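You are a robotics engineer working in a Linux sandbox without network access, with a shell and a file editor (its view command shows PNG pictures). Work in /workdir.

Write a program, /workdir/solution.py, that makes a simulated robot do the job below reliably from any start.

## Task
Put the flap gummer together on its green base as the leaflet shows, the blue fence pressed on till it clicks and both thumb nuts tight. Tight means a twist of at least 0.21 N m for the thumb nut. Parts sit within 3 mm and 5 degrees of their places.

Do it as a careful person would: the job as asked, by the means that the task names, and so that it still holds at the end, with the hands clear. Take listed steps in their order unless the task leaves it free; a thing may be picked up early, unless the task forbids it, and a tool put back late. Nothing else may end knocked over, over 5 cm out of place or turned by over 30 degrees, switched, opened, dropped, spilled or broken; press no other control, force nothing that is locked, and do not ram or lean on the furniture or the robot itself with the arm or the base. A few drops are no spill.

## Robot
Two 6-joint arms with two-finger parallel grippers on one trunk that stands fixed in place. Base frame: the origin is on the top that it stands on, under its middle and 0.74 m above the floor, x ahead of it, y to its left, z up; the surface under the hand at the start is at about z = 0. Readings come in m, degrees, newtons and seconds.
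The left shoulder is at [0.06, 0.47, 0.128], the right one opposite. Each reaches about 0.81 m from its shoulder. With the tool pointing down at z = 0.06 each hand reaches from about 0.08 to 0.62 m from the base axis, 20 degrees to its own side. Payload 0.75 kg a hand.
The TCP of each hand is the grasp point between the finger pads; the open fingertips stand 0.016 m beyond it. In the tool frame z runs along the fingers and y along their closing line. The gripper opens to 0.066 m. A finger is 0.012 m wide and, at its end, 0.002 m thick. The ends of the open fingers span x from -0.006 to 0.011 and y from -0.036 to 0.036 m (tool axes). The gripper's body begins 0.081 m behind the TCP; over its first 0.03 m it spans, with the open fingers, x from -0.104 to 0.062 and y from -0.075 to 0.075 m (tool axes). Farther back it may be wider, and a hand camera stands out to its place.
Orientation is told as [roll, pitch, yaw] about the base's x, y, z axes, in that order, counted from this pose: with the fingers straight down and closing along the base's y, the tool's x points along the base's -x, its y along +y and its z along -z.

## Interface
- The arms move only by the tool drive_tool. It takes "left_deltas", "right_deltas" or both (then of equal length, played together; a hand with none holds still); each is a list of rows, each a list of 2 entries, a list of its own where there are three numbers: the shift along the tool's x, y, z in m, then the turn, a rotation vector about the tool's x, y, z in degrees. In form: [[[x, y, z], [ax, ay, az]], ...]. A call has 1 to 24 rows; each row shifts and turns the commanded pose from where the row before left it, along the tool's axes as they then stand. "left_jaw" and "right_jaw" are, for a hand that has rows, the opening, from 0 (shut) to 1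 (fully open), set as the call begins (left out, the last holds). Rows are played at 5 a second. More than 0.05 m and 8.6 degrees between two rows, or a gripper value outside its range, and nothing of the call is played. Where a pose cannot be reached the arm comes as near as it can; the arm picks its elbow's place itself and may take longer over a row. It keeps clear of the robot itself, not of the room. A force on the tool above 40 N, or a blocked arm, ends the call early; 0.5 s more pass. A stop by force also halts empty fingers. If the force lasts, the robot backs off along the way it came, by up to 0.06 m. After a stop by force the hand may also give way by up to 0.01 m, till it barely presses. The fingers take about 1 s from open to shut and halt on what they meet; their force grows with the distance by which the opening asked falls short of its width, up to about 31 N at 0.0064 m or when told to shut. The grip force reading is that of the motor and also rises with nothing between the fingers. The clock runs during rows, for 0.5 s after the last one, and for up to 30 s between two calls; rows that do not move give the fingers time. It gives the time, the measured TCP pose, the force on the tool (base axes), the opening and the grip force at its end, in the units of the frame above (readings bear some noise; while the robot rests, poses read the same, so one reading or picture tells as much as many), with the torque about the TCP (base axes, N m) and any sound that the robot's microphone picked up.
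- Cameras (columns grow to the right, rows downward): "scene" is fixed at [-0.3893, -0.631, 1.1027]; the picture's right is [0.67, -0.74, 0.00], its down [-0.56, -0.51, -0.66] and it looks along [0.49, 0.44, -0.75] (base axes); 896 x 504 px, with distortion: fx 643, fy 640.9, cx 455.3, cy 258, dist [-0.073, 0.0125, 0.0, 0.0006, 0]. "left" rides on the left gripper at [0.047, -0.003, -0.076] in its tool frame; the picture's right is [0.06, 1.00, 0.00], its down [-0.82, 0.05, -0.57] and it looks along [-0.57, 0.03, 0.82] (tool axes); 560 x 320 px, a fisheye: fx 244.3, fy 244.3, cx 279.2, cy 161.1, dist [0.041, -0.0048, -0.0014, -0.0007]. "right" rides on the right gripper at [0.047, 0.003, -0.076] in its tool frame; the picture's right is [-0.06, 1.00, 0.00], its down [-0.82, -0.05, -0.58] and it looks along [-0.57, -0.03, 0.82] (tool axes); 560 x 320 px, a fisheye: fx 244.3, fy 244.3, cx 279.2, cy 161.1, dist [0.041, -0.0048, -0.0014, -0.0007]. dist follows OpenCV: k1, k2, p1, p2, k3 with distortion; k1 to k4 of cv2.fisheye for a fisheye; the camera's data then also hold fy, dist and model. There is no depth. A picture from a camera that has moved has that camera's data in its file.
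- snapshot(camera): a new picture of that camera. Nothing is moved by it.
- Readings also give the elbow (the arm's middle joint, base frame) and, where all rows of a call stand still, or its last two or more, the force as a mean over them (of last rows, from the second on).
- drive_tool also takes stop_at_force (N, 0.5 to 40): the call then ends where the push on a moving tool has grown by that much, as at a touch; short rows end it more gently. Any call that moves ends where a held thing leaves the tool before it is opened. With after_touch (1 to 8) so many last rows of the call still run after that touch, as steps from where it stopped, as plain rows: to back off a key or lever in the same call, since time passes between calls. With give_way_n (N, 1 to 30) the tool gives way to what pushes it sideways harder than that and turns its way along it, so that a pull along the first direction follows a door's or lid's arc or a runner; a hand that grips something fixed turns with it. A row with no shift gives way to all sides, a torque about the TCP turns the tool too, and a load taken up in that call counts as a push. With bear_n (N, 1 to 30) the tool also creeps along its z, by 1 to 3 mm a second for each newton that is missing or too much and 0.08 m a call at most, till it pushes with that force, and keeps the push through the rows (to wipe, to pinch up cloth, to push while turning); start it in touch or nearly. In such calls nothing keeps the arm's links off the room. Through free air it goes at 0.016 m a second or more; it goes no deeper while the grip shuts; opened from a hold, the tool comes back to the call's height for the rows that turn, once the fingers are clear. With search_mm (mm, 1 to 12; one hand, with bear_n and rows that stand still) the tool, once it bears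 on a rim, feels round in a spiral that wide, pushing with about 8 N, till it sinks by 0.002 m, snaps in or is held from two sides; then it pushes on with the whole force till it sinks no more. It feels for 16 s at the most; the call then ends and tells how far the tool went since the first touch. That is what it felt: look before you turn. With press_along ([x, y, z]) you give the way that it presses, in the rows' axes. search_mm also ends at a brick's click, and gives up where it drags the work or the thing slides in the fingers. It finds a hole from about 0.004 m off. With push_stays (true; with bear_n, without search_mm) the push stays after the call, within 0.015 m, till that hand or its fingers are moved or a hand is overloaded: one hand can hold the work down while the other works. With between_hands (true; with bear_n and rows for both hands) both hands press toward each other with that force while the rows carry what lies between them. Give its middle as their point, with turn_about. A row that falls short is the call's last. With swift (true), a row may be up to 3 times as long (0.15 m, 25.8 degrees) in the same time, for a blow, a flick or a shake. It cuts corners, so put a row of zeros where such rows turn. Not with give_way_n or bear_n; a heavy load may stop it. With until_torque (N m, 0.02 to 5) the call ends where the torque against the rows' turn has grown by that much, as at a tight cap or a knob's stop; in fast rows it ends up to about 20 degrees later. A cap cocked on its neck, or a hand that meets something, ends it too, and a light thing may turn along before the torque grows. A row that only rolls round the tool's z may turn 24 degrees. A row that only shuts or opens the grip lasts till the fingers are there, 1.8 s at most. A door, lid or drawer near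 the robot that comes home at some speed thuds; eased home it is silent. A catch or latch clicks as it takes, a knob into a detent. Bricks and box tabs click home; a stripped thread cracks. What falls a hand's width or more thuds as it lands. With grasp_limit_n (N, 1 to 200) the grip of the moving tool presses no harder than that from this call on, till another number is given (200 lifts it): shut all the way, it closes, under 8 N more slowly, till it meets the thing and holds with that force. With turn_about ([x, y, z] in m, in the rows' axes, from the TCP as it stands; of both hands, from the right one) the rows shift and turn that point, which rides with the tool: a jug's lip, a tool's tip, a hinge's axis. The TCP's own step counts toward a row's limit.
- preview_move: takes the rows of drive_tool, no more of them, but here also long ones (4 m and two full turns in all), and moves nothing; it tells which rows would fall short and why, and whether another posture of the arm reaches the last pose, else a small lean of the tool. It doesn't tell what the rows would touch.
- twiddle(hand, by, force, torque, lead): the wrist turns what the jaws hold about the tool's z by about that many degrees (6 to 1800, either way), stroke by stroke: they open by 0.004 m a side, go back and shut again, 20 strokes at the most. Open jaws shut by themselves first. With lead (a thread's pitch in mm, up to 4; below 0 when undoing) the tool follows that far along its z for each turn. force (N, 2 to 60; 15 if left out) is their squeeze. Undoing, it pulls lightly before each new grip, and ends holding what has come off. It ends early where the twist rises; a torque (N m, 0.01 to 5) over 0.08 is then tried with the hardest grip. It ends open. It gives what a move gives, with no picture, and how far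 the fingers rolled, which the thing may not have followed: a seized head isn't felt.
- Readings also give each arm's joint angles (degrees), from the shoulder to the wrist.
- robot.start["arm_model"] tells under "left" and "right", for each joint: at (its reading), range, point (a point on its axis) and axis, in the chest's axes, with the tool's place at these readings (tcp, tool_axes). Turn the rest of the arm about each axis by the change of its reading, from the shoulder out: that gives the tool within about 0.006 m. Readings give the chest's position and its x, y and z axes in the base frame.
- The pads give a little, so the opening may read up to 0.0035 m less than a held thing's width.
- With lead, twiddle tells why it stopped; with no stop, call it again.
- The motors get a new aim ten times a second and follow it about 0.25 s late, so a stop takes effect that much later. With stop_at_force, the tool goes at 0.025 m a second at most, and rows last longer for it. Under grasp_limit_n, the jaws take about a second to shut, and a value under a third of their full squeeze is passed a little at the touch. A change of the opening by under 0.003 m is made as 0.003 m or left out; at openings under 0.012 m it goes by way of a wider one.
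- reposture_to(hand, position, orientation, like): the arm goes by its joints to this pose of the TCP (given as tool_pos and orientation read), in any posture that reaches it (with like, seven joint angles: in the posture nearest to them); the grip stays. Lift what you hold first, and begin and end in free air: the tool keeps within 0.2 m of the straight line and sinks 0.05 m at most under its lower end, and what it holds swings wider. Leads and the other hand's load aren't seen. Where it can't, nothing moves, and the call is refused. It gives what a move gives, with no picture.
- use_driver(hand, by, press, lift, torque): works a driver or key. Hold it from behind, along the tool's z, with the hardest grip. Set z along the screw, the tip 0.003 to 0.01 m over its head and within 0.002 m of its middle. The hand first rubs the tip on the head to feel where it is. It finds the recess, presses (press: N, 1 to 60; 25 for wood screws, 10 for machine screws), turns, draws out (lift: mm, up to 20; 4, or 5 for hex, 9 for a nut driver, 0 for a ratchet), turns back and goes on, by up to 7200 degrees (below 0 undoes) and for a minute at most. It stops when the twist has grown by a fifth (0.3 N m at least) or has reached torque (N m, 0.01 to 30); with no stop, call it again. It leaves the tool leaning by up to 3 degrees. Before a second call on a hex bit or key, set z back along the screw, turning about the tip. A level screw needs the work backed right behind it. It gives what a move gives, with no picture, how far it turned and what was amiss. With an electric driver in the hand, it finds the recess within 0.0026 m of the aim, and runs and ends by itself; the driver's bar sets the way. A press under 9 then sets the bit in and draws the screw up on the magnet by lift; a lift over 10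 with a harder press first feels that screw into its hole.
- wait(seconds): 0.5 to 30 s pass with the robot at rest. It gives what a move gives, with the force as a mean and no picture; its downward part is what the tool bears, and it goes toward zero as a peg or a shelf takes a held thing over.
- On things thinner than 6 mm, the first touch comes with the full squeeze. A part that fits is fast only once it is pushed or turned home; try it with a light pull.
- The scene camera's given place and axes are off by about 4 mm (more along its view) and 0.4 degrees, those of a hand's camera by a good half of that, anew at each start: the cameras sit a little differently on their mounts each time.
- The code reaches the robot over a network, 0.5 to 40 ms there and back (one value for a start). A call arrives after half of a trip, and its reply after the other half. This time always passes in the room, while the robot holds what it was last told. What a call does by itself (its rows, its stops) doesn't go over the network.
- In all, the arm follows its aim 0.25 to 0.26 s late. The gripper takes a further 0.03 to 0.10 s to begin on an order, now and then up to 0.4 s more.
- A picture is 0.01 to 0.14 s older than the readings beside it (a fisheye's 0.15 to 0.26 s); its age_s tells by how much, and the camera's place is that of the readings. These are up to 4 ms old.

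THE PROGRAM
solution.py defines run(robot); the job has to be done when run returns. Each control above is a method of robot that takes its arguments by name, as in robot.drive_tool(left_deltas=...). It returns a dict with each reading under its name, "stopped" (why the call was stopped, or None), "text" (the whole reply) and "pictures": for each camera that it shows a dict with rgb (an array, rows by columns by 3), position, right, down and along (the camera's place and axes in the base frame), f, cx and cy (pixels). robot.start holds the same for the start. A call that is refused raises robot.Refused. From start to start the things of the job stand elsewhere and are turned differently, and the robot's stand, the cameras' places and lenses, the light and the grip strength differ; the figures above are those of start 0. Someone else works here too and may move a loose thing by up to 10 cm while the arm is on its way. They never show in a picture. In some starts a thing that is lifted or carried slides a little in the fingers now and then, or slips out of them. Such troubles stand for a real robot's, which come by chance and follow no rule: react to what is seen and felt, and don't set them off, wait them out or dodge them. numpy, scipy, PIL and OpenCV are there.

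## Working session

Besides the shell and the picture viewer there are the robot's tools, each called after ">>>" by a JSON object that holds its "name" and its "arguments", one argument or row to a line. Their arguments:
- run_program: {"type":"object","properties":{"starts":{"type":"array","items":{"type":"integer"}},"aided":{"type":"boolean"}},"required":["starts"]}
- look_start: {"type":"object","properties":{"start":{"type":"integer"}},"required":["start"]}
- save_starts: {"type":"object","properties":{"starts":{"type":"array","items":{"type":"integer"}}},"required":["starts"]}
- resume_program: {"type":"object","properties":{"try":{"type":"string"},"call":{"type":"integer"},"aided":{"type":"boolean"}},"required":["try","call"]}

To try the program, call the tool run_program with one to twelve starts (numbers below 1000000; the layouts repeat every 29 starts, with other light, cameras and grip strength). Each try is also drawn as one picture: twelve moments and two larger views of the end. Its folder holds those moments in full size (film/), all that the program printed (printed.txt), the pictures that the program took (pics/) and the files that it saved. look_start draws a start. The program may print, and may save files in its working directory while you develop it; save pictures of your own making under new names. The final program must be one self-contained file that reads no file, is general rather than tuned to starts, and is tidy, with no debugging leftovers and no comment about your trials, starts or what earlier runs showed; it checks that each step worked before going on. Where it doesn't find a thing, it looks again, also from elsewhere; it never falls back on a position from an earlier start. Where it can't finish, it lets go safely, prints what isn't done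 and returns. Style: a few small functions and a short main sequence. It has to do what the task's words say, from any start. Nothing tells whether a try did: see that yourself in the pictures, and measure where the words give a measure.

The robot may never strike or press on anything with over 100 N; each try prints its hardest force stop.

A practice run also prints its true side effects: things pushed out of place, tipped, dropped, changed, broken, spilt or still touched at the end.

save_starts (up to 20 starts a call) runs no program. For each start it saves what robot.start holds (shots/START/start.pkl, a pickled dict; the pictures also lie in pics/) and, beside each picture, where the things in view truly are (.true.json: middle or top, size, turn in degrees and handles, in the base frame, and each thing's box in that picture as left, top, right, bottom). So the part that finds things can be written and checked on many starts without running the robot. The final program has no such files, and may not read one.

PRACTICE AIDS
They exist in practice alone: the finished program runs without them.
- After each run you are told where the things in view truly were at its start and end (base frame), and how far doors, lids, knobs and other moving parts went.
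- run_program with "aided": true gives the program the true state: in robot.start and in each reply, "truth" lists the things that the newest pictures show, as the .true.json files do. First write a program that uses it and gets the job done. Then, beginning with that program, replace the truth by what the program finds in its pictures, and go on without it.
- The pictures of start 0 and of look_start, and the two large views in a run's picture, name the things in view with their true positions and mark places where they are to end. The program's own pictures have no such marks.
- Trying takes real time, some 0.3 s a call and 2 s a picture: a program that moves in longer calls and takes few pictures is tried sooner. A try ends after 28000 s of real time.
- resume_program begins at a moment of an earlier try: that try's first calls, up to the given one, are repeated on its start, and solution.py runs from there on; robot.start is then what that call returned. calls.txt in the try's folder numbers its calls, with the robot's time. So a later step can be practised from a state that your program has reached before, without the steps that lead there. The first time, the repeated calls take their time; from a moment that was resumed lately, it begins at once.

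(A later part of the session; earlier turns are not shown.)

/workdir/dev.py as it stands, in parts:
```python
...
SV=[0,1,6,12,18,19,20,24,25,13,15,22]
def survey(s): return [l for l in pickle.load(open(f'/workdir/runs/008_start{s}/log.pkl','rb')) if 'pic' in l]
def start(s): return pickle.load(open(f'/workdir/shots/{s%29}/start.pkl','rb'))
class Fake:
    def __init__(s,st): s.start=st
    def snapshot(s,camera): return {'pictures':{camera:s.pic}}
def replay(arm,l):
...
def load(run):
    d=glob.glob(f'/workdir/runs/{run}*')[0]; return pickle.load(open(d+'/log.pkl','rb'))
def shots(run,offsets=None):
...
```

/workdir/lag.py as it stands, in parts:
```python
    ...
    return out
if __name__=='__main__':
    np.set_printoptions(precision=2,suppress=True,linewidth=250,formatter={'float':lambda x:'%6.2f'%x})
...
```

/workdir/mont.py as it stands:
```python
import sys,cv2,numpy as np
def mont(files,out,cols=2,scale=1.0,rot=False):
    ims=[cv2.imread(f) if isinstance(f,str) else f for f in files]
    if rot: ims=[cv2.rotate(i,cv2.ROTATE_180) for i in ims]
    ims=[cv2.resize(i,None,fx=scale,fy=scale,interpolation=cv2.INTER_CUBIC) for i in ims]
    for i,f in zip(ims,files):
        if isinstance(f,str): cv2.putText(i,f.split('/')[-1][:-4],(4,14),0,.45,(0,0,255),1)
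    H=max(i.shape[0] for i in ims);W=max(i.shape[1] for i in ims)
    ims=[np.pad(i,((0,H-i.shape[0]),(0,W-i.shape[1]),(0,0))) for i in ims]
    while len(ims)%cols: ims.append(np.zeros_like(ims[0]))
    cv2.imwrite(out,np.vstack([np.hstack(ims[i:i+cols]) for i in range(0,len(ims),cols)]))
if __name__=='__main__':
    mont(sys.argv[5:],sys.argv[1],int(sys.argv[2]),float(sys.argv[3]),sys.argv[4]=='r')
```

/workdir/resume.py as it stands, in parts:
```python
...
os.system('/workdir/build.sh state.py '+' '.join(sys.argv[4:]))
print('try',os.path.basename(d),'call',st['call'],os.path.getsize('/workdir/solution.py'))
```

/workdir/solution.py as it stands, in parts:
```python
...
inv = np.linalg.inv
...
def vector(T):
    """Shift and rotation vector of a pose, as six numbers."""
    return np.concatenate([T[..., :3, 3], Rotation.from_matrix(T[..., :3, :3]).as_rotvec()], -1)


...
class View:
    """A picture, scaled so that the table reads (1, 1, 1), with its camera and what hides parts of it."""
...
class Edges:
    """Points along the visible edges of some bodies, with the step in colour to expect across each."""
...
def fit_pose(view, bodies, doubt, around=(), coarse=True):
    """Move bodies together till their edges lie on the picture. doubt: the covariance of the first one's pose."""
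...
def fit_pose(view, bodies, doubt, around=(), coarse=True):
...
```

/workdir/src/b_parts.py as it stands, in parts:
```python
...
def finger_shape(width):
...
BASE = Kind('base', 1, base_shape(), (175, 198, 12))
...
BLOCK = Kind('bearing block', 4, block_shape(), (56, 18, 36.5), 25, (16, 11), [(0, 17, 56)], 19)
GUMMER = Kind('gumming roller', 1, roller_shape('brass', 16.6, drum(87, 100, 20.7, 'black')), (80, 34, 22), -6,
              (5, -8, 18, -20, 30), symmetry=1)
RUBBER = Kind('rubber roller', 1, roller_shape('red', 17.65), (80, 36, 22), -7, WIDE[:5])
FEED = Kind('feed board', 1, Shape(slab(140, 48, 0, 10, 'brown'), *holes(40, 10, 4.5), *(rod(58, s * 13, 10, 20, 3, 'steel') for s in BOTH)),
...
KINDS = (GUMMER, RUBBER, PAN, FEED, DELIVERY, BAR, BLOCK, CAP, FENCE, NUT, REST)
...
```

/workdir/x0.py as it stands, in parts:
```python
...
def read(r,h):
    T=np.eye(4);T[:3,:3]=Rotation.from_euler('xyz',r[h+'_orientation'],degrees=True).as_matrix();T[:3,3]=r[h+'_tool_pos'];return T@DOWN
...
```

```bash
cd /workdir && cat > show.py <<'E'
from dev import *
SH={k.name:k.shape for k in (*KINDS,BASE)}
class Run:
    def __init__(s,run):
        d=glob.glob(f'/workdir/runs/{run}*')[0]; s.start,s.log=pickle.load(open(d+'/log.pkl','rb')); s.fits=pickle.load(open(d+'/fits.pkl','rb'))
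        s.first=0
        try: s.first=int(open(d+'/printed.txt').read().split()[0]) if 'STATE = b' in open(d+'/solution.py').read() else 0
        except Exception: pass
    def at(s,n): return [f for f in s.fits if f['n']==n]
    def view(s,n):
        name,kw,r=s.log[n-1]; side=kw['camera']; f=s.at(n)[0]
        w=next(l[2][side+'_width'] for l in s.log[n-2::-1] if isinstance(l[2],dict) and side+'_width' in l[2])
        v=View(r['pictures'][side],f['camera'],[(finger_shape(w),f['tool'])]); v.tool=f['tool']; v.truth=r.get('truth'); v.width=w; return v
    def bodies(s,f,key='bodies',fitted=False):
        M=f['pose']@inv(f['bodies'][0][1]) if fitted else np.eye(4)
        return [(SH[n],M@T) for n,T in f[key]]
    def refit(s,f,v=None):
        return fit_pose(v or s.view(f['n']),s.bodies(f),f['doubt'],s.bodies(f,'around'),f['coarse'])
    def picture(s,n,k=2.5,refit=False):
        v=s.view(n); best={}
        for f in s.at(n):
            if refit:
                g=s.refit(f,v); print(n,f['who'],f['bodies'][0][0],'%.2f %d -> %.2f %d'%(f['share'],f['count'],g.share,g.count),(vector(inv(f['pose'])@g.pose)*[1e3,1e3,1e3,57.3,57.3,57.3]).round(1)); f=dict(f,pose=g.pose,share=g.share)
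            key=f['bodies'][0][0]
            if key not in best or f['share']>best[key]['share']+.1: best[key]=f
        im=cv2.resize((200*v.image[...,::-1].clip(0,1.35)**.7).astype(np.uint8),None,fx=k,fy=k,interpolation=cv2.INTER_CUBIC)
        for f,c in zip(best.values(),[(0,0,255),(255,255,0),(255,0,255)]*9):
            for p in (Edges(v,s.bodies(f,fitted=True),s.bodies(f,'around'),gap=2.5,most=3000).pixels+.5)*k-.5: cv2.circle(im,tuple((p*16).round().astype(int)),12,c,-1,cv2.LINE_AA,4)
        im=cv2.rotate(im,cv2.ROTATE_180); cv2.putText(im,str(n),(8,24),0,.8,(0,255,255),2); return im
if __name__=='__main__':
    a=sys.argv[1:]; refit='r' in a; crop='c' in a; a=[x for x in a if x not in 'rc']
    ims=[]
    for x in a:
        if '_' in x: R=Run(x); continue
        im=R.picture(int(x),3 if crop else 1.7,refit); ims.append(im[100:,380:1300] if crop else im)
    mont(ims,'/workdir/v/a.png',2)
E
sed -i "s/roller_shape('brass', 16.6,/roller_shape('brass', 18,/; s/(80, 34, 22)/(80, 36, 22)/; s/roller_shape('red', 17.65)/roller_shape('red', 18)/; s/drum(87, 100, 20.7/drum(87, 100, 21/" src/b_parts.py; sed -n '/ 561 MOVE/,/ 583/p' runs/016_start22/printed.txt | grep -v trim| cut -c1-120;  python show.py r c 016_start12 235 251 320 324
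```

```text
 561 MOVE bearing block left score -0.0 seat grip [19.0 0.0 41.0 | 0.0 0.0 0.0] from [291.8 -17.0 1.2 | 0.0 0.0 174.4] t
 564    follow 0.86 0.88 178 [-3.5 0.6 -2.2 | -0.1 0.1 -0.3]
 566    follow 0.96 0.72 262 [0.8 -0.6 -0.9 | -0.0 -0.6 0.1]
 568    follow 0.82 0.59 249 [-0.6 0.0 0.8 | 0.0 -0.1 0.1]
 571    grasp miss [0.5 -0.6 -1.2 | -0.2 0.4 -0.1]
 572    width 17.5 [1.1 0.0 -0.9 | 0.0 0.6 0.0]
 574    held 0.76 236 [0.8 0.1 -1.5 | -0.0 -2.0 -0.5]
 577    held 0.56 175 [1.1 -0.1 -2.1 | 0.1 0.5 -0.4]
 577    held wide 0.53 168 [2.2 -0.1 -3.9 | 0.1 -0.9 -0.4]
 577    base 0.77 628 [-0.7 -1.1 -0.3 | 0.1 0.6 -0.3]
 577   over entry [-2.0 1.3 25.1 | -0.0 2.1 0.2]
 579    held 0.64 177 [1.0 -0.1 -2.0 | 0.0 0.8 -0.4]
 579    held wide 0.64 179 [1.0 -0.0 -2.0 | 0.1 0.8 -0.4]
 579    base 0.81 616 [0.3 0.6 -0.0 | 0.1 -0.0 0.1]
 579   over entry [-0.9 -0.0 4.0 | -0.1 0.8 0.2]
 581    held 0.62 170 [1.1 -0.1 -2.1 | 0.0 0.6 -0.4]
 581    held wide 0.62 171 [1.1 -0.0 -2.1 | 0.1 0.6 -0.4]
 581    base 0.79 623 [0.4 -0.7 -0.1 | 0.1 0.2 0.0]
 581   over entry [-0.5 0.5 4.0 | -0.2 0.0 -0.1]
 582   dipped [-0.2 0.5 2.2 | -0.1 0.1 -0.1] F [-1.4, 2.3, 8.1] 
 584    held 0.66 181 [1.0 -0.1 -2.1 | 0.0 0.8 -0.4]
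 584    held wide 0.65 180 [1.0 -0.1 -2.1 | 0.0 0.8 -0.4]
 584    base 0.79 590 [-0.5 0.4 0.1 | 0.0 -0.0 -0.0]
 584   over entry [-1.1 1.5 2.4 | 0.3 0.7 -0.1]
 587    held 0.61 167 [1.1 -0.1 -2.1 | 0.0 0.6 -0.4]
 587    held wide 0.61 169 [1.1 -0.0 -2.1 | 0.0 0.6 -0.4]
 587    base 0.79 618 [0.6 0.1 -0.1 | 0.1 0.1 0.1]
 587   over entry [-0.8 0.4 2.6 | -0.1 0.2 -0.1]
 589    held 0.63 174 [1.1 -0.1 -2.2 | 0.1 0.5 -0.3]
 589    held wide 0.56 174 [1.1 -0.0 -2.2 | 0.1 0.5 -0.4]
 589    base 0.79 616 [-0.8 0.1 0.1 | 0.0 0.1 0.2]
 589   over entry [0.2 0.0 2.7 | -0.3 -0.2 -0.2]
 590   dipped [0.5 0.0 2.2 | -0.0 -0.1 -0.2] F [-3.4, 4.7, 7.4] 
 592    held 0.58 172 [1.1 -0.0 -2.2 | 0.0 0.6 -0.4]
 592    held wide 0.62 173 [1.1 -0.0 -2.2 | 0.0 0.6 -0.5]
 592    base 0.77 606 [-0.2 -0.1 0.1 | -0.0 0.1 -0.1]
 592   over entry [-0.4 0.5 4.9 | 0.3 0.2 -0.0]
 593   dipped [-0.2 1.3 1.6 | 0.9 0.6 0.0] F [-2.2, 3.8, 6.6] 
 594 !! drive_tool F [-0.7, 0.3, -0.4] {'stopped': 'stopped in row 4 (left hand): it sank and bears again, or is held fr
 594       bear 6 {'search_mm': 3} F [-0.7, 0.3, -0.4] {'stopped': 'stopped in row 4 (left hand): it sank and bears agai
 595    lowered 14 [0.1 1.6 25.7 | -0.3 -0.4 -0.3] F [-0.3, 3.3, 4.1] 
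 597    held 0.63 173 [1.0 -0.1 -2.4 | -0.0 0.1 -0.3]
 597    held wide 0.55 129 [0.8 -0.1 0.5 | 0.0 4.5 -0.3]
 597    base 0.74 546 [1.1 0.8 -0.6 | -0.5 -0.3 0.1]
 597   in seat [0.2 0.2 25.3 | 0.2 -0.7 -0.5]
 599    held 0.57 181 [1.1 0.0 -2.2 | -0.0 0.4 -0.4]
 599    held wide 0.56 178 [1.2 0.1 -2.3 | -0.0 0.5 -0.5]
 599    base 0.77 614 [-0.8 -0.9 0.7 | 0.3 0.2 -0.1]
 599   over entry [-0.8 1.2 16.4 | -0.9 -1.1 -0.6]
 601    held 0.63 181 [1.1 -0.0 -2.0 | -0.0 0.6 -0.4]
 601    held wide 0.64 177 [1.1 0.0 -2.0 | -0.0 0.5 -0.5]
 601    base 0.78 624 [-0.0 0.3 -0.4 | 0.2 -0.0 0.1]
 601   over entry [0.5 -1.1 17.7 | -1.5 -0.4 -0.0]
 603    held 0.61 169 [1.0 0.0 -1.9 | -0.0 0.6 -0.4]
 603    held wide 0.62 172 [1.0 0.0 -1.9 | -0.0 0.6 -0.5]
 603    base 0.79 626 [-0.1 0.1 -0.7 | -0.2 -0.1 -0.1]
 603   over entry [1.6 -2.7 14.2 | -1.3 -0.6 0.4]
 605    held 0.62 173 [1.1 -0.0 -2.1 | -0.0 0.5 -0.4]
 605    held wide 0.62 176 [1.1 -0.0 -2.2 | 0.0 0.5 -0.4]
 605    base 0.77 601 [0.2 -0.2 0.5 | 0.0 0.0 0.1]
 605   over entry [0.1 -1.4 10.5 | -0.9 -0.6 -0.5]
 607    held 0.66 183 [1.0 -0.0 -2.0 | 0.0 0.6 -0.4]
 607    held wide 0.66 183 [1.1 0.0 -2.1 | 0.0 0.6 -0.4]
 607    base 0.79 620 [0.1 -0.1 0.4 | -0.1 0.0 -0.0]
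 607   over entry [0.6 0.3 11.1 | -0.6 -0.4 -0.1]
 609    held 0.64 175 [1.1 -0.0 -2.1 | -0.0 0.5 -0.4]
 609    held wide 0.63 174 [1.1 0.0 -2.1 | -0.0 0.5 -0.4]
 609    base 0.79 622 [-0.1 -0.0 0.1 | 0.1 -0.1 -0.0]
 609   over entry [-0.1 -1.3 11.6 | -0.8 -0.6 0.1]
 611    held 0.66 184 [1.1 -0.0 -2.1 | 0.0 0.7 -0.3]
 611    held wide 0.68 188 [1.1 -0.0 -2.1 | 0.1 0.7 -0.4]
 611    base 0.80 616 [-0.3 -0.3 -0.1 | -0.1 0.0 -0.1]
 611   over entry [-1.8 1.3 11.6 | -0.3 0.2 -0.4]
 613   dipped [-0.1 -1.7 3.6 | 0.2 0.1 0.3] F [-3.6, 6.0, -2.4] 
 614       bear 6 {'search_mm': 3} F [4.6, -3.1, 10.4] {'the left tool went since the first touch': [0.0025, 0.0014, 0.0
 616    held 0.65 177 [1.0 -0.0 -2.0 | -0.0 0.7 -0.3]
 616    held wide 0.65 180 [1.0 -0.0 -2.1 | -0.0 0.7 -0.3]
 616    base 0.81 561 [0.3 0.1 0.1 | 0.1 -0.1 0.1]
 616   over entry [-5.0 -1.8 5.0 | 0.1 -0.0 -0.1]
 618    held 0.67 187 [1.0 -0.1 -2.1 | 0.0 0.6 -0.2]
 618    held wide 0.60 190 [1.1 -0.0 -2.2 | 0.0 0.6 -0.3]
 618    base 0.82 566 [-0.1 -0.1 -0.4 | 0.1 0.0 0.0]
 618   over entry [-6.7 -1.2 2.3 | 0.6 0.6 -0.1]
 620    held 0.69 192 [1.0 -0.0 -2.1 | 0.0 0.6 -0.3]
 620    held wide 0.61 192 [1.1 -0.0 -2.2 | 0.0 0.5 -0.3]
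 620    base 0.80 550 [-0.0 -0.1 0.3 | -0.0 0.1 -0.0]
 620   over entry [-6.8 -1.9 4.4 | 0.3 0.5 -0.4]
 622    held 0.67 187 [1.0 -0.0 -2.0 | -0.1 0.6 -0.3]
 622    held wide 0.60 188 [1.1 0.0 -2.1 | -0.1 0.6 -0.4]
 622    base 0.84 583 [0.3 0.6 -0.1 | -0.0 -0.2 -0.1]
235 ['check_hold', 'sight'] gumming roller 0.82 254 -> 0.86 248 [ 0.7  0.  -6.1  0.  -3.2  0.1]
235 ['fit_base', 'sight'] base 0.89 288 -> 0.89 282 [-0.  -0.1  0.  -0.1  0.   0. ]
251 ['check_hold', 'sight'] gumming roller 0.63 82 -> 0.88 117 [ 0.4  0.  -2.8 -0.  -1.4  0. ]
251 ['check_hold', 'sight'] gumming roller 0.63 84 -> 0.73 121 [-8.   0.3  6.1  0.   1.6 -0.1]
251 ['fit_base', 'sight'] base 0.77 418 -> 0.76 411 [-0.  0. -0.  0.  0. -0.]
320 ['check_hold', 'sight'] feed board 0.76 193 -> 0.76 193 [-0.  0.  0.  0. -0. -0.]
320 ['fit_base', 'sight'] base 0.61 244 -> 0.76 288 [ 0.2 -0.  -0.7 -0.1 -0.4 -0. ]
320 ['fit_base', 'sight'] base 0.60 246 -> 0.76 286 [-0.5  0.  -0.4  0.1 -0.6  0.1]
320 ['fit_base', 'sight'] base 0.60 246 -> 0.76 286 [-0.5  0.  -0.4  0.1 -0.6  0.1]
324 ['fit_base', 'insert'] base 0.67 321 -> 0.65 309 [ 0.   0.1  0.1  0.1  0.2 -0.1]
324 ['fit_base', 'insert'] base 0.67 329 -> 0.65 309 [-0.   0.1  0.1  0.1  0.2 -0. ]
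324 ['fit_base', 'insert'] base 0.67 329 -> 0.65 309 [-0.   0.1  0.1  0.1  0.2 -0. ]
324 ['fit_part', 'insert'] feed board 0.97 227 -> 0.97 227 [ 0.  0.  0. -0.  0. -0.]
```

View /workdir/v/a.png

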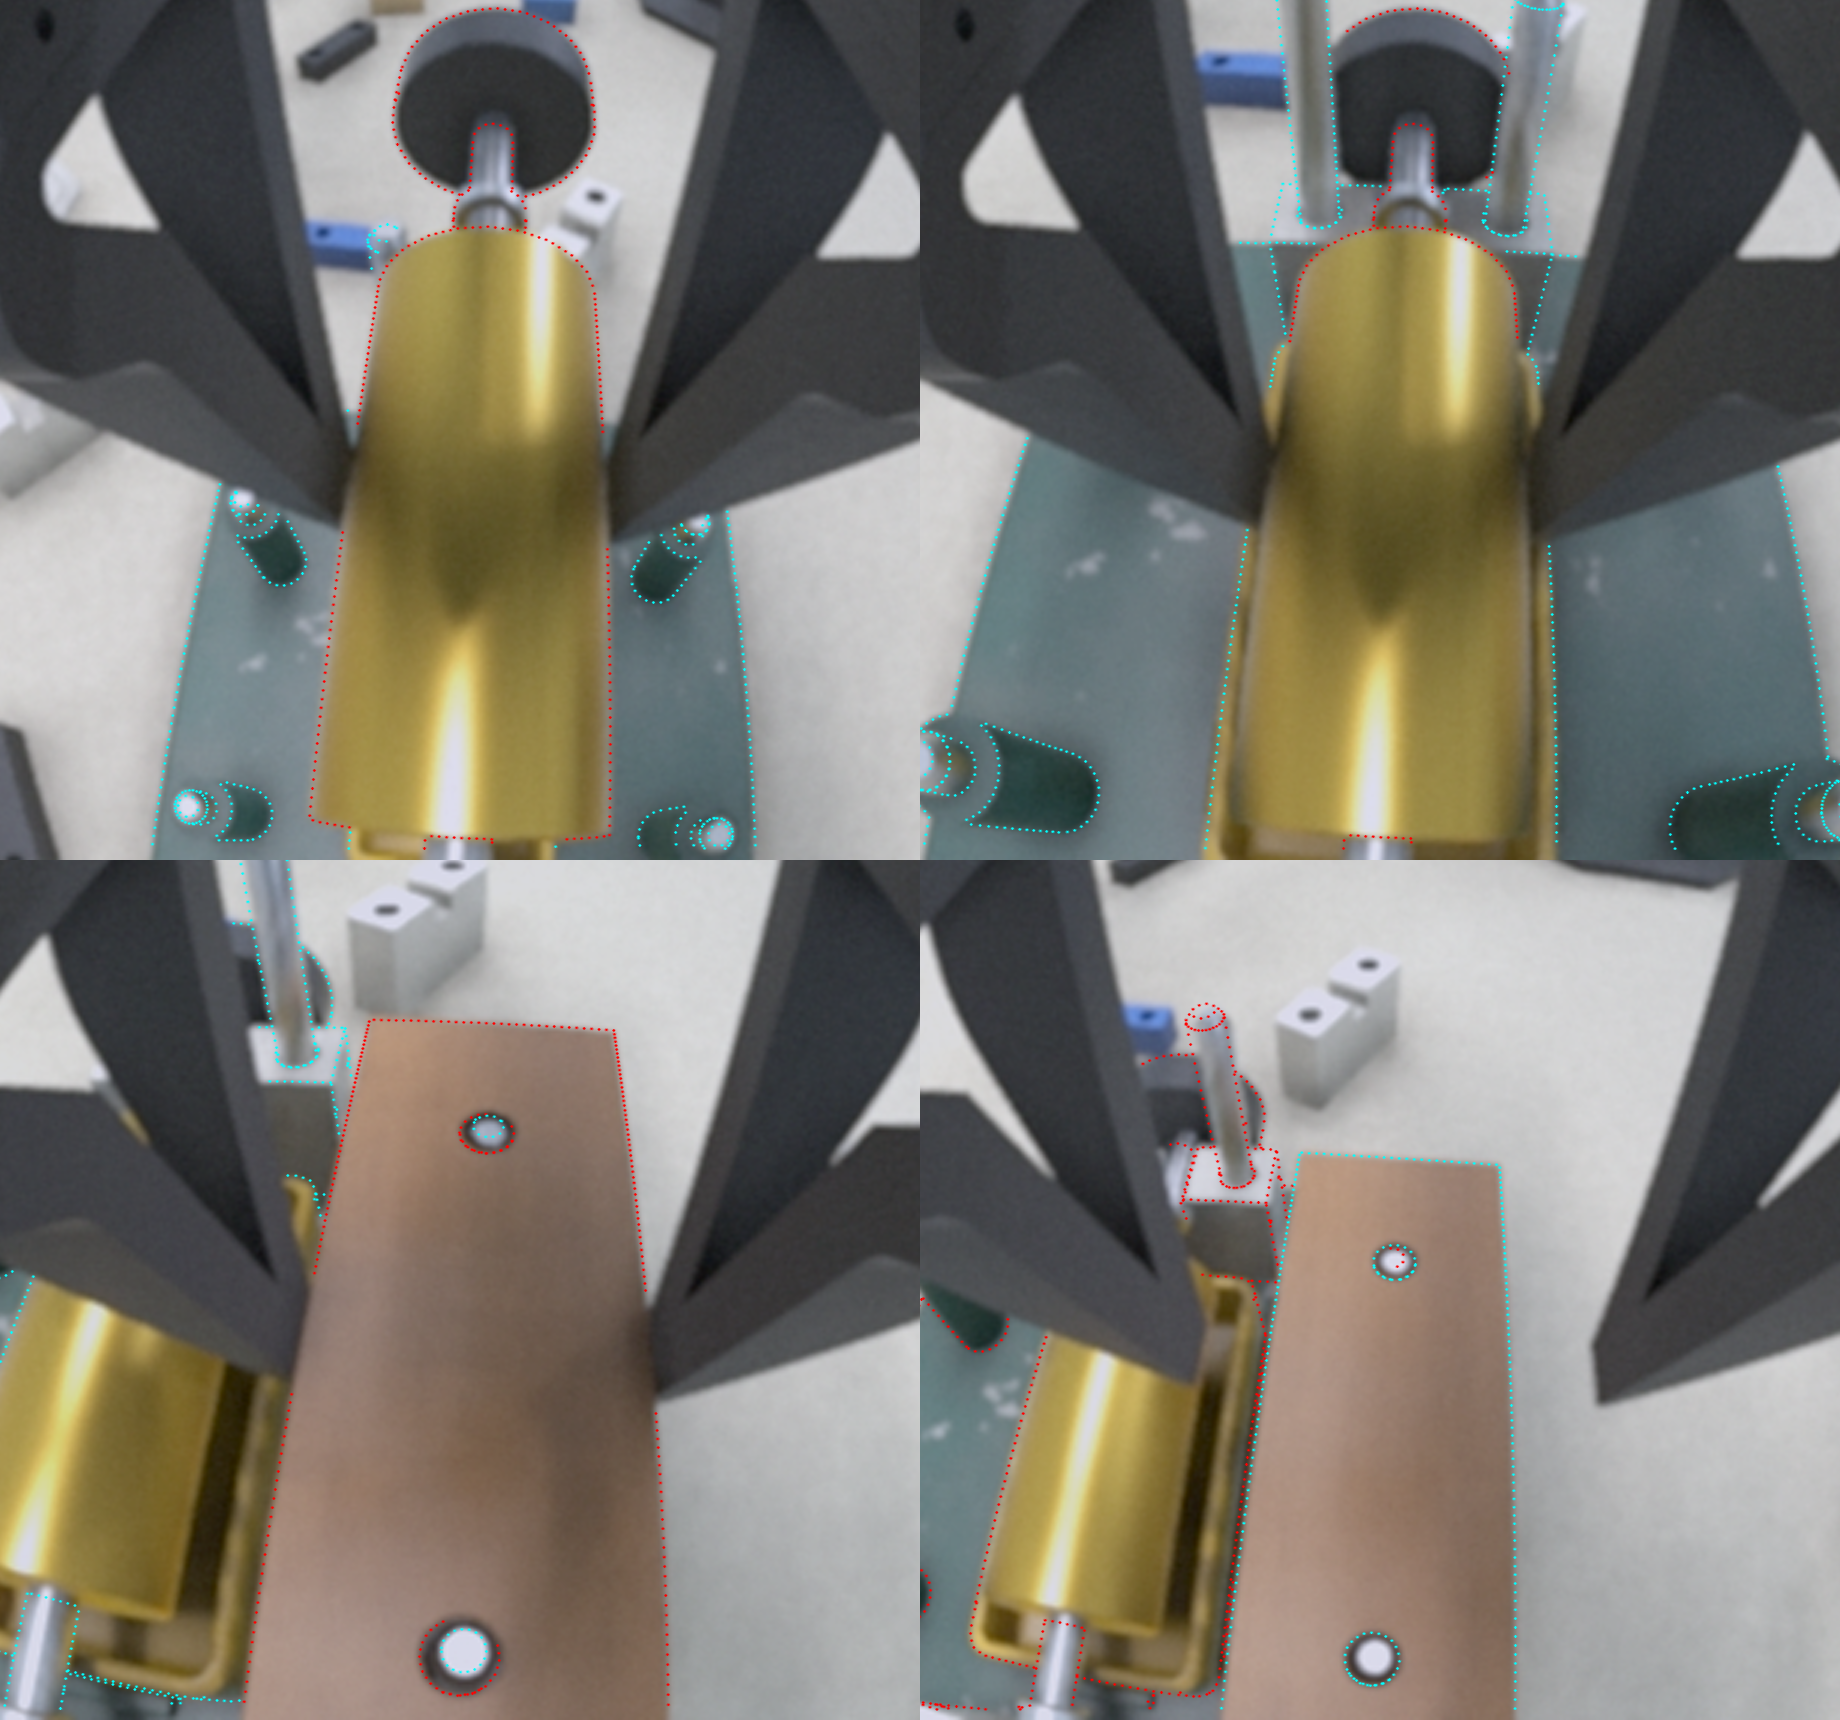

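```bash
cd /workdir && ls && wc -l src/*.py && cat build.sh && cat src/a_geometry.py src/b_parts.py
```

```text
alltruth.pkl
build.sh
cal0.pkl
cal0.py
cal1.py
cal8.pkl
det.pkl
dev.py
diag.py
found.pkl
geo0.pkl
geo0.py
lag.py
lib0.py
mont.py
o1.txt
o2.txt
pics
reg.py
resume.py
runs
shots
show.py
simplan.py
solution.py
spy.py
src
src_old1
src_old2
start0
t.py
v
x0.py
x1.py
x2.py
x3.py
x4.py
  172 src/a_geometry.py
  136 src/b_parts.py
  298 src/c_vision.py
  265 src/d_arm.py
   61 src/e_room.py
  235 src/f_bench.py
  150 src/g_plan.py
  229 src/h_handling.py
 1546 total
#!/bin/sh
cd /workdir
if [ "$1" = final ]; then cat src/*.py | grep -v '# dev$' > solution.py; else cat src/*.py spy.py "$@" > solution.py; fi
python -c "import ast;ast.parse(open('/workdir/solution.py').read())"
from functools import cached_property

import cv2
import numpy as np
from scipy.optimize import least_squares
from scipy.sparse.csgraph import dijkstra
from scipy.spatial.transform import Rotation

MM = 1e-3
DEG = np.pi / 180
UP = np.array([0.0, 0.0, 1.0])
DOWN = np.diag([-1.0, 1.0, -1.0, 1.0])
inv = np.linalg.inv
norm = np.linalg.norm


class Trouble(Exception):
    """Something did not go as it should."""


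# ---------------------------------------------------------------- poses

def pose(shift=(0, 0, 0), turn=(0, 0, 0)):
    """A 4 x 4 pose from a shift and a rotation vector."""
    T = np.eye(4)
    T[:3, :3] = cv2.Rodrigues(np.array(turn, float))[0]
    T[:3, 3] = shift
    return T


def flat(x=0.0, y=0.0, z=0.0, yaw=0.0):
    return pose((x, y, z), (0, 0, yaw))


def tilted(roll=0.0, lean=0.0):
    return pose(turn=(roll * DEG, lean * DEG, 0))


def raised(T, height):
    return flat(z=height) @ T


def step(d):
    return pose(d[:3], d[3:])


def vector(T):
    """Shift and rotation vector of a pose, as six numbers."""
    return np.concatenate([T[..., :3, 3], Rotation.from_matrix(T[..., :3, :3]).as_rotvec()], -1)


def apply(T, points):
    return points @ T[:3, :3].T + T[:3, 3]


def unit(v):
    return v / np.maximum(norm(v, axis=-1, keepdims=True), 1e-12)


def heading(T):
    return np.arctan2(T[1, 0], T[0, 0])


def wrap(angle):
    return (angle + np.pi) % (2 * np.pi) - np.pi


# ---------------------------------------------------------------- shapes

def box(x0, x1, y0, y1, z0, z1, colour):
    ring = np.array([[x0, y0], [x1, y0], [x1, y1], [x0, y1]], float)
    return np.c_[ring, [z0] * 4], np.c_[ring, [z1] * 4], colour


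def slab(length, width, z0, z1, colour):
    return box(-length / 2, length / 2, -width / 2, width / 2, z0, z1, colour)


def rod(x, y, z0, z1, r, colour, r1=None):
    """An upright cylinder or cone."""
    a = np.linspace(0, 2 * np.pi, 24 if r > 6 else 16, endpoint=False)
    ring = np.c_[np.cos(a), np.sin(a)] * (1 + 3.3 / len(a) ** 2)
    return np.c_[ring * r + [x, y], a * 0 + z0], np.c_[ring * (r1 or r) + [x, y], a * 0 + z1], colour


def drum(x0, x1, r, colour):
    """A cylinder that lies along x."""
    low, high, _ = rod(0, 0, x0, x1, r, colour)
    return low[:, [2, 0, 1]], high[:, [2, 0, 1]], colour


def holes(x, z, r):
    """The dark mouths of two holes, at x and -x."""
    return [rod(at, 0, z - 0.05, z + 0.05, r, 'hole') for at in {x, -x}]


class Shape:
    """Convex solids, each given in mm by two rings of corners and a colour. Unless faceted, only its outline shows."""

    def __init__(self, *solids, faceted=True):
        self.faceted = faceted
        normals, offsets, ends, sides, self.first, owner = [], [], [], [], [], []
        for index, (low, high, _) in enumerate(solids):
            low, high = np.array(low) * MM, np.array(high) * MM
            n, k = len(low), len(owner)
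            i = np.arange(n)
            j = np.roll(i, -1)
            caps = [np.cross(r - r[0], r[j] - r[0]).sum(0) for r in (low, high)]
            facing = unit(np.vstack([np.cross(high[j] - low, high - low[j]), caps]))
            middles = np.vstack([(low + high + low[j] + high[j]) / 4, low.mean(0), high.mean(0)])
            facing *= np.sign(((middles - middles[-2:].mean(0)) * facing).sum(1))[:, None]
            normals.append(facing)
            offsets.append((middles * facing).sum(1))
            ends.append(np.stack([np.vstack([low, high, low]), np.vstack([low[j], high[j], high])], 1))
            sides.append(k + np.c_[np.r_[i, i, i], np.r_[i * 0 + n, i * 0 + n + 1, np.roll(i, 1)]])
            self.first.append(k)
            owner += [index] * (n + 2)
        self.normals, self.offsets = np.vstack(normals), np.concatenate(offsets)
        self.ends, self.sides, self.owner = np.vstack(ends), np.vstack(sides), np.array(owner)
        self.colours = [solid[2] for solid in solids]
        self.crease = self.normals[self.sides].prod(1).sum(1) < 0.8
        self.low, self.high = self.ends.min((0, 1)), self.ends.max((0, 1))
        corners = [np.vstack(solid[:2]) * MM for solid in solids if solid[2] != 'hole']
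        self.boxes = np.array([[c.min(0), c.max(0)] for c in corners])

    def cast(self, eye, rays):
        """Distance along each ray to the shape (inf for a miss), and the face that it meets."""
        depth, face = np.full(len(rays), np.inf), np.zeros(len(rays), int)
        rays = np.where(abs(rays) < 1e-9, 1e-9, rays)
        bounds = (np.array([self.low, self.high]) - eye)[:, None] / rays
        near = np.flatnonzero(bounds.min(0).max(1) < bounds.max(0).min(1))
        slope = (rays[near] @ self.normals.T).astype(np.float32) + np.float32(1e-12)
        t = (self.offsets - self.normals @ eye).astype(np.float32) / slope
        entering = np.where(slope < 0, t, -np.inf)
        enter = np.maximum.reduceat(entering, self.first, axis=1)
        leave = np.minimum.reduceat(np.where(slope > 0, t, np.inf), self.first, axis=1)
        enter[(enter > leave) | (enter < 0)] = np.inf
        depth[near] = enter.min(1)
        face[near] = np.where(self.owner == enter.argmin(1)[:, None], entering, -np.inf).argmax(1)
        return depth, face

    def outline(self, eye):
        """Numbers of the edges that can show from this eye: creases and silhouettes."""
        front = (self.normals @ eye > self.offsets)[self.sides]
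        return np.flatnonzero((self.crease & front.any(1)) | (front[:, 0] != front[:, 1]))

    @cached_property
    def dots(self):
        """Points that fill the shape's boxes."""
        grids = [np.meshgrid(*(np.linspace(a, b, int((b - a) / 0.02) + 2) for a, b in zip(*ends))) for ends in self.boxes]
        return np.vstack([np.stack(grid, -1).reshape(-1, 3) for grid in grids])


class Thing:
    """A shape at a place, to be given a berth of pad."""

    def __init__(self, shape, T, pad=0.0):
        self.shape, self.pose, self.pad = shape, T, pad


def clearance(balls, radii, things, most=0.04):
    """The least gap between each set of balls and some things."""
    points, radii = balls.reshape(-1, 3).astype(np.float32), np.broadcast_to(radii, balls.shape[:-1]).ravel()
    gap = np.full(len(points), most)
    for thing in things:
        shape, local = thing.shape, apply(inv(thing.pose).astype(np.float32), points)
        x, y, z = np.maximum(np.float32(shape.low) - local, local - np.float32(shape.high)).T
        near = np.flatnonzero(np.maximum(np.maximum(x, y), z) < radii + thing.pad + gap)
        out = np.maximum(shape.boxes[:, 0] - local[near, None], local[near, None] - shape.boxes[:, 1])
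        distance = (norm(np.maximum(out, 0), axis=-1) + np.minimum(out.max(-1), 0)).min(1)
        gap[near] = np.minimum(gap[near], distance - radii[near] - thing.pad)
    return gap.reshape(balls.shape[:-1]).min(-1)


# ---------------------------------------------------------------- the kit

# Red, green and blue against the table; how far an edge can be relied on; how much hue and brightness vary.
COLOURS = {
    'table': (1.0, 1.0, 1.0, 1.0, 0.02, 0.5), 'hole': (0.22, 0.21, 0.21, 0.9, 0.1, 1.0),
    'green': (0.34, 0.46, 0.48, 1.0, 0.045, 0.6), 'white': (1.12, 1.15, 1.24, 0.8, 0.022, 0.35),
    'black': (0.32, 0.34, 0.39, 1.0, 0.05, 0.7), 'blue': (0.4, 0.58, 1.0, 1.0, 0.12, 0.9),
    'brass': (0.95, 0.77, 0.33, 1.0, 0.11, 0.9), 'red': (0.88, 0.37, 0.36, 1.0, 0.08, 0.7),
    'brown': (0.75, 0.55, 0.41, 1.0, 0.04, 0.5), 'grey': (0.7, 0.76, 0.89, 0.9, 0.028, 0.45),
    'alloy': (1.13, 1.19, 1.35, 0.5, 0.028, 0.45), 'steel': (0.9, 0.93, 1.0, 0.2, 0.1, 1.0),
    'wood': (1.0, 0.82, 0.68, 0.9, 0.04, 0.5), 'finger': (0.24, 0.24, 0.27, 0.99, 0.1, 1.0),
}
SHADED_TABLE = (0.82, 0.82, 0.82, 1.0)
BOTH = (1, -1)
LEANS = (0, *(s * lean for lean in (6, 13, 20, 27, 34, 41, 48, 54) for s in BOTH))


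def finger_shape(width):
    solids = []
    for s in BOTH:
        y = s * (width / 2 / MM + np.array([0, 0.8, 4.2, 26.9, 6.1, 24.2]))
        solids.append(([(8.3, y[0], 16), (8.3, y[1], 16), (-1.6, y[1], 16), (-1.6, y[0], 16)],
                       [(20.7, y[2], -45), (20.7, y[3], -45), (-19, y[3], -45), (-19, y[2], -45)], 'finger'))
        low, high, _ = drum(y[4], y[5], 9.75, 'finger')
        solids.append((*(ring[:, [1, 0, 2]] + [18.2, 0, -51.2] for ring in (low, high)), 'finger'))
        solids.append(box(-21, 22, y[2] + s, y[5], -80, -45, 'finger'))
    return Shape(*solids, faceted=False)


def pin(x, y, z0, z1):
    return rod(x, y, z0, z1 - 2, 4, 'steel'), rod(x, y, z1 - 2, z1, 4, 'steel', 2.5)


def base_shape():
    solids = [slab(174.7, 198.4, 0, 12, 'green')]
    for s in BOTH:
        solids += [box(-12, 12, s * 98, s * 122, 0, 8, 'green'), box(-11.5, 11.5, s * 51.3, s * 54.3, 12, 16.5, 'green'),
                   *pin(19, s * 72, 12, 127), *pin(-19, s * 72, 12, 100)]
        for t in BOTH:
            solids += [rod(t * 60, s * 40, 12, 52, 7.8, 'green'), *pin(t * 60, s * 40, 52, 61),
                       box(t * 27.5, t * 30.5, s * 22, s * 40, 12, 16.5, 'green')]
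    return Shape(*solids)


def pan_shape():
    corners = [(s * x, t * y) for s, t in ((1, 1), (-1, 1), (-1, -1), (1, -1))
               for x, y in ((50, 21.5), (48.7, 24.7), (45.5, 26))[::s * t]]
    return Shape((np.c_[corners, [0] * 12], np.c_[corners, [22] * 12], 'brass'), faceted=False)


def block_shape():
    cheeks = [box(s * 4.3, s * 28, -9, 9, 27.5, 36.5, 'white') for s in BOTH]
    for _, top, _ in cheeks:
        top[[0, 3], 0] *= 1.55
    return Shape(slab(56, 18, 0, 27.5, 'white'), *cheeks, *holes(19, 36.5, 4.6))


def roller_shape(colour, radius, *more):
    axles = [drum(s * a, s * b, r, 'steel') for s in BOTH for a, b, r in ((40, 83, 4), (58.4, 61.6, 6.6))]
    return Shape(drum(-40, 40, radius, colour), *axles, *more, faceted=False)


def grip_pose(x, depth, across, roll, lean, yaw, off_axis=3):
    """The tool's pose on a part, with the fingertips reaching down to a height; in mm and degrees."""
    height = depth + 6 * np.cos(lean * DEG) + 5 * abs(np.sin(lean * DEG)) + 31 * abs(np.sin(roll * DEG))
    return (flat(x * MM, 0, height * MM, across * DEG) @ tilted(roll) @ tilted(lean=lean) @ flat(yaw=yaw * DEG)
            @ DOWN @ pose((-off_axis * MM, 0, -10 * MM)))


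class Kind:
    """A kind of part, in mm. Its frame has x along it and lies in its underside; a roller's lies on its axis.

    face: length, width and height of what shows from above. holes: their distance from the middle.
    depth: how low the fingertips go. along: where they may, the best place first.
    ends: place, depth and width of grips along its length. symmetry: in how many turns it looks the same.
    """

    def __init__(self, name, count, shape, face, depth=0, along=(0,), ends=(), holes=None, symmetry=2):
        self.name, self.count, self.shape, self.holes, self.symmetry = name, count, shape, holes, symmetry
        self.face, self.colour, self.rise = np.array(face) * MM, shape.colours[0], max(-shape.boxes[0, 0, 2], 0)
        self.rolls, width = self.rise > 0, 2 * shape.boxes[0, 1, 1] / MM
        rolls = (0, -13, 13, -26, 26, -39, 39) if self.rolls else (0,)
        self.turns = np.array([tilted(roll) @ flat(yaw=2 * np.pi * k / symmetry) for roll in rolls for k in range(symmetry)])
        self.turn_merit = -(np.repeat(rolls, symmetry) / 20) ** 2
        places = [(x, depth, 0, 0, width) for x in along] + [(x, low, 90, 0, span) for x, low, span in ends]
        places += [(x, 0.5, 0, roll, width) for x in along for roll in (-7.5, -4, 4, 7.5) if face[0] > 120]
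        x, depth, across, roll, width, lean, yaw = np.array([(*at, lean, yaw) for at in places for lean in LEANS for yaw in (0, 180)]).T
        self.grips = np.array([grip_pose(*row, 3 * (symmetry < 3)) for row in zip(x, depth, across, roll, lean, yaw)])
        self.widths = width * MM
        self.merit = -np.where(across, 2 + abs(x) / 5, (abs(x - along[0]) / 15) ** 1.5) - (lean / 13) ** 2 - abs(roll)
        self.seating = np.flatnonzero((across == 0) & (roll == 0) & (abs(x) < 35) & (abs(lean) <= (30 if symmetry < 3 else 0)))


WIDE = (0, -15, 15, -30, 30, -45, 45, -58, 58)
BASE = Kind('base', 1, base_shape(), (175, 198, 12))
REST = Kind('roller rest', 1, Shape(slab(164, 120, 0, 6, 'wood'), *(box(s * 67, s * 77, -60, 60, 6, 34, 'wood') for s in BOTH)),
            (164, 120, 6))
PAN = Kind('paste pan', 1, pan_shape(), (100, 52, 14), 13, (0, -12, 12, -24, 24, -36, 36), [(49, 7, 2), (-49, 7, 2)])
BLOCK = Kind('bearing block', 4, block_shape(), (56, 18, 36.5), 25, (16, 11), [(0, 17, 56)], 19)
GUMMER = Kind('gumming roller', 1, roller_shape('brass', 18, drum(87, 100, 21, 'black')), (80, 36, 22), -6,
              (5, -8, 18, -20, 30), symmetry=1)
RUBBER = Kind('rubber roller', 1, roller_shape('red', 18), (80, 36, 22), -7, WIDE[:5])
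FEED = Kind('feed board', 1, Shape(slab(140, 48, 0, 10, 'brown'), *holes(40, 10, 4.5), *(rod(58, s * 13, 10, 20, 3, 'steel') for s in BOTH)),
            (140, 48, 10), 2, WIDE, holes=40, symmetry=1)
DELIVERY = Kind('delivery board', 1, Shape(slab(140, 48, 0, 10, 'grey'), *holes(40, 10, 4.5)), (140, 48, 10), 2, WIDE, holes=40)
FENCE = Kind('paper fence', 1, Shape(slab(44, 14, 0, 16, 'blue'), *holes(13, 16, 3.4)), (44, 14, 16), 4, (0,), [(0, 4, 44)], 13)
CAP = Kind('bearing cap', 2, Shape(slab(56, 18, 0, 16, 'black'), *holes(19, 16, 4.6)), (56, 18, 16), 3.5, (14, 7), [(0, 3.5, 56)], 19)
BAR = Kind('tie bar', 1, Shape(slab(176, 24, 0, 10, 'alloy'), *holes(72, 10, 4.5)), (176, 24, 10), 2, WIDE, holes=72)
NUT = Kind('thumb nut', 2, Shape(rod(0, 0, 2, 13, 15, 'brass'), rod(0, 0, 0, 2, 13.5, 'brass', 15), rod(0, 0, 13, 15, 15, 'brass', 13.5),
                                 *holes(0, 15, 4.1), faceted=False), (27, 27, 15), 3.5, holes=0, symmetry=12)
KINDS = (GUMMER, RUBBER, PAN, FEED, DELIVERY, BAR, BLOCK, CAP, FENCE, NUT, REST)


class Seat:
    """A part's place on the base; how far above it the part first meets its guides, and where it stops by itself."""

    def __init__(self, kind, x, y, z, yaw, entry, stop=0):
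        self.kind, self.pose, self.entry, self.stop = kind, flat(x * MM, y * MM, z * MM, yaw * DEG), entry * MM, stop * MM
        self.hover = max(self.entry + 0.025, (0.145 if kind.rolls else 0.09) - z * MM)


LEAFLET = (
    Seat(PAN, 0, 0, 12, 90, 5),
    *(Seat(BLOCK, 0, s * 72, 12, 0, 115) for s in BOTH),
    Seat(GUMMER, 0, 0, 43.5, -90, 12),
    Seat(FEED, -60, 0, 52, 90, 9),
    Seat(DELIVERY, 60, 0, 52, 90, 9),
    Seat(FENCE, -60, 58, 62, 0, 10, 5),
    *(Seat(BLOCK, 0, s * 72, 48.5, 0, 78.5) for s in BOTH),
    Seat(RUBBER, 0, 0, 80, 90, 12),
    *(Seat(CAP, 0, s * 72, 85, 0, 42) for s in BOTH),
    Seat(BAR, 19, 0, 101, 90, 26),
    *(Seat(NUT, 19, s * 72, 111, 0, 16, 13) for s in BOTH),
)
```

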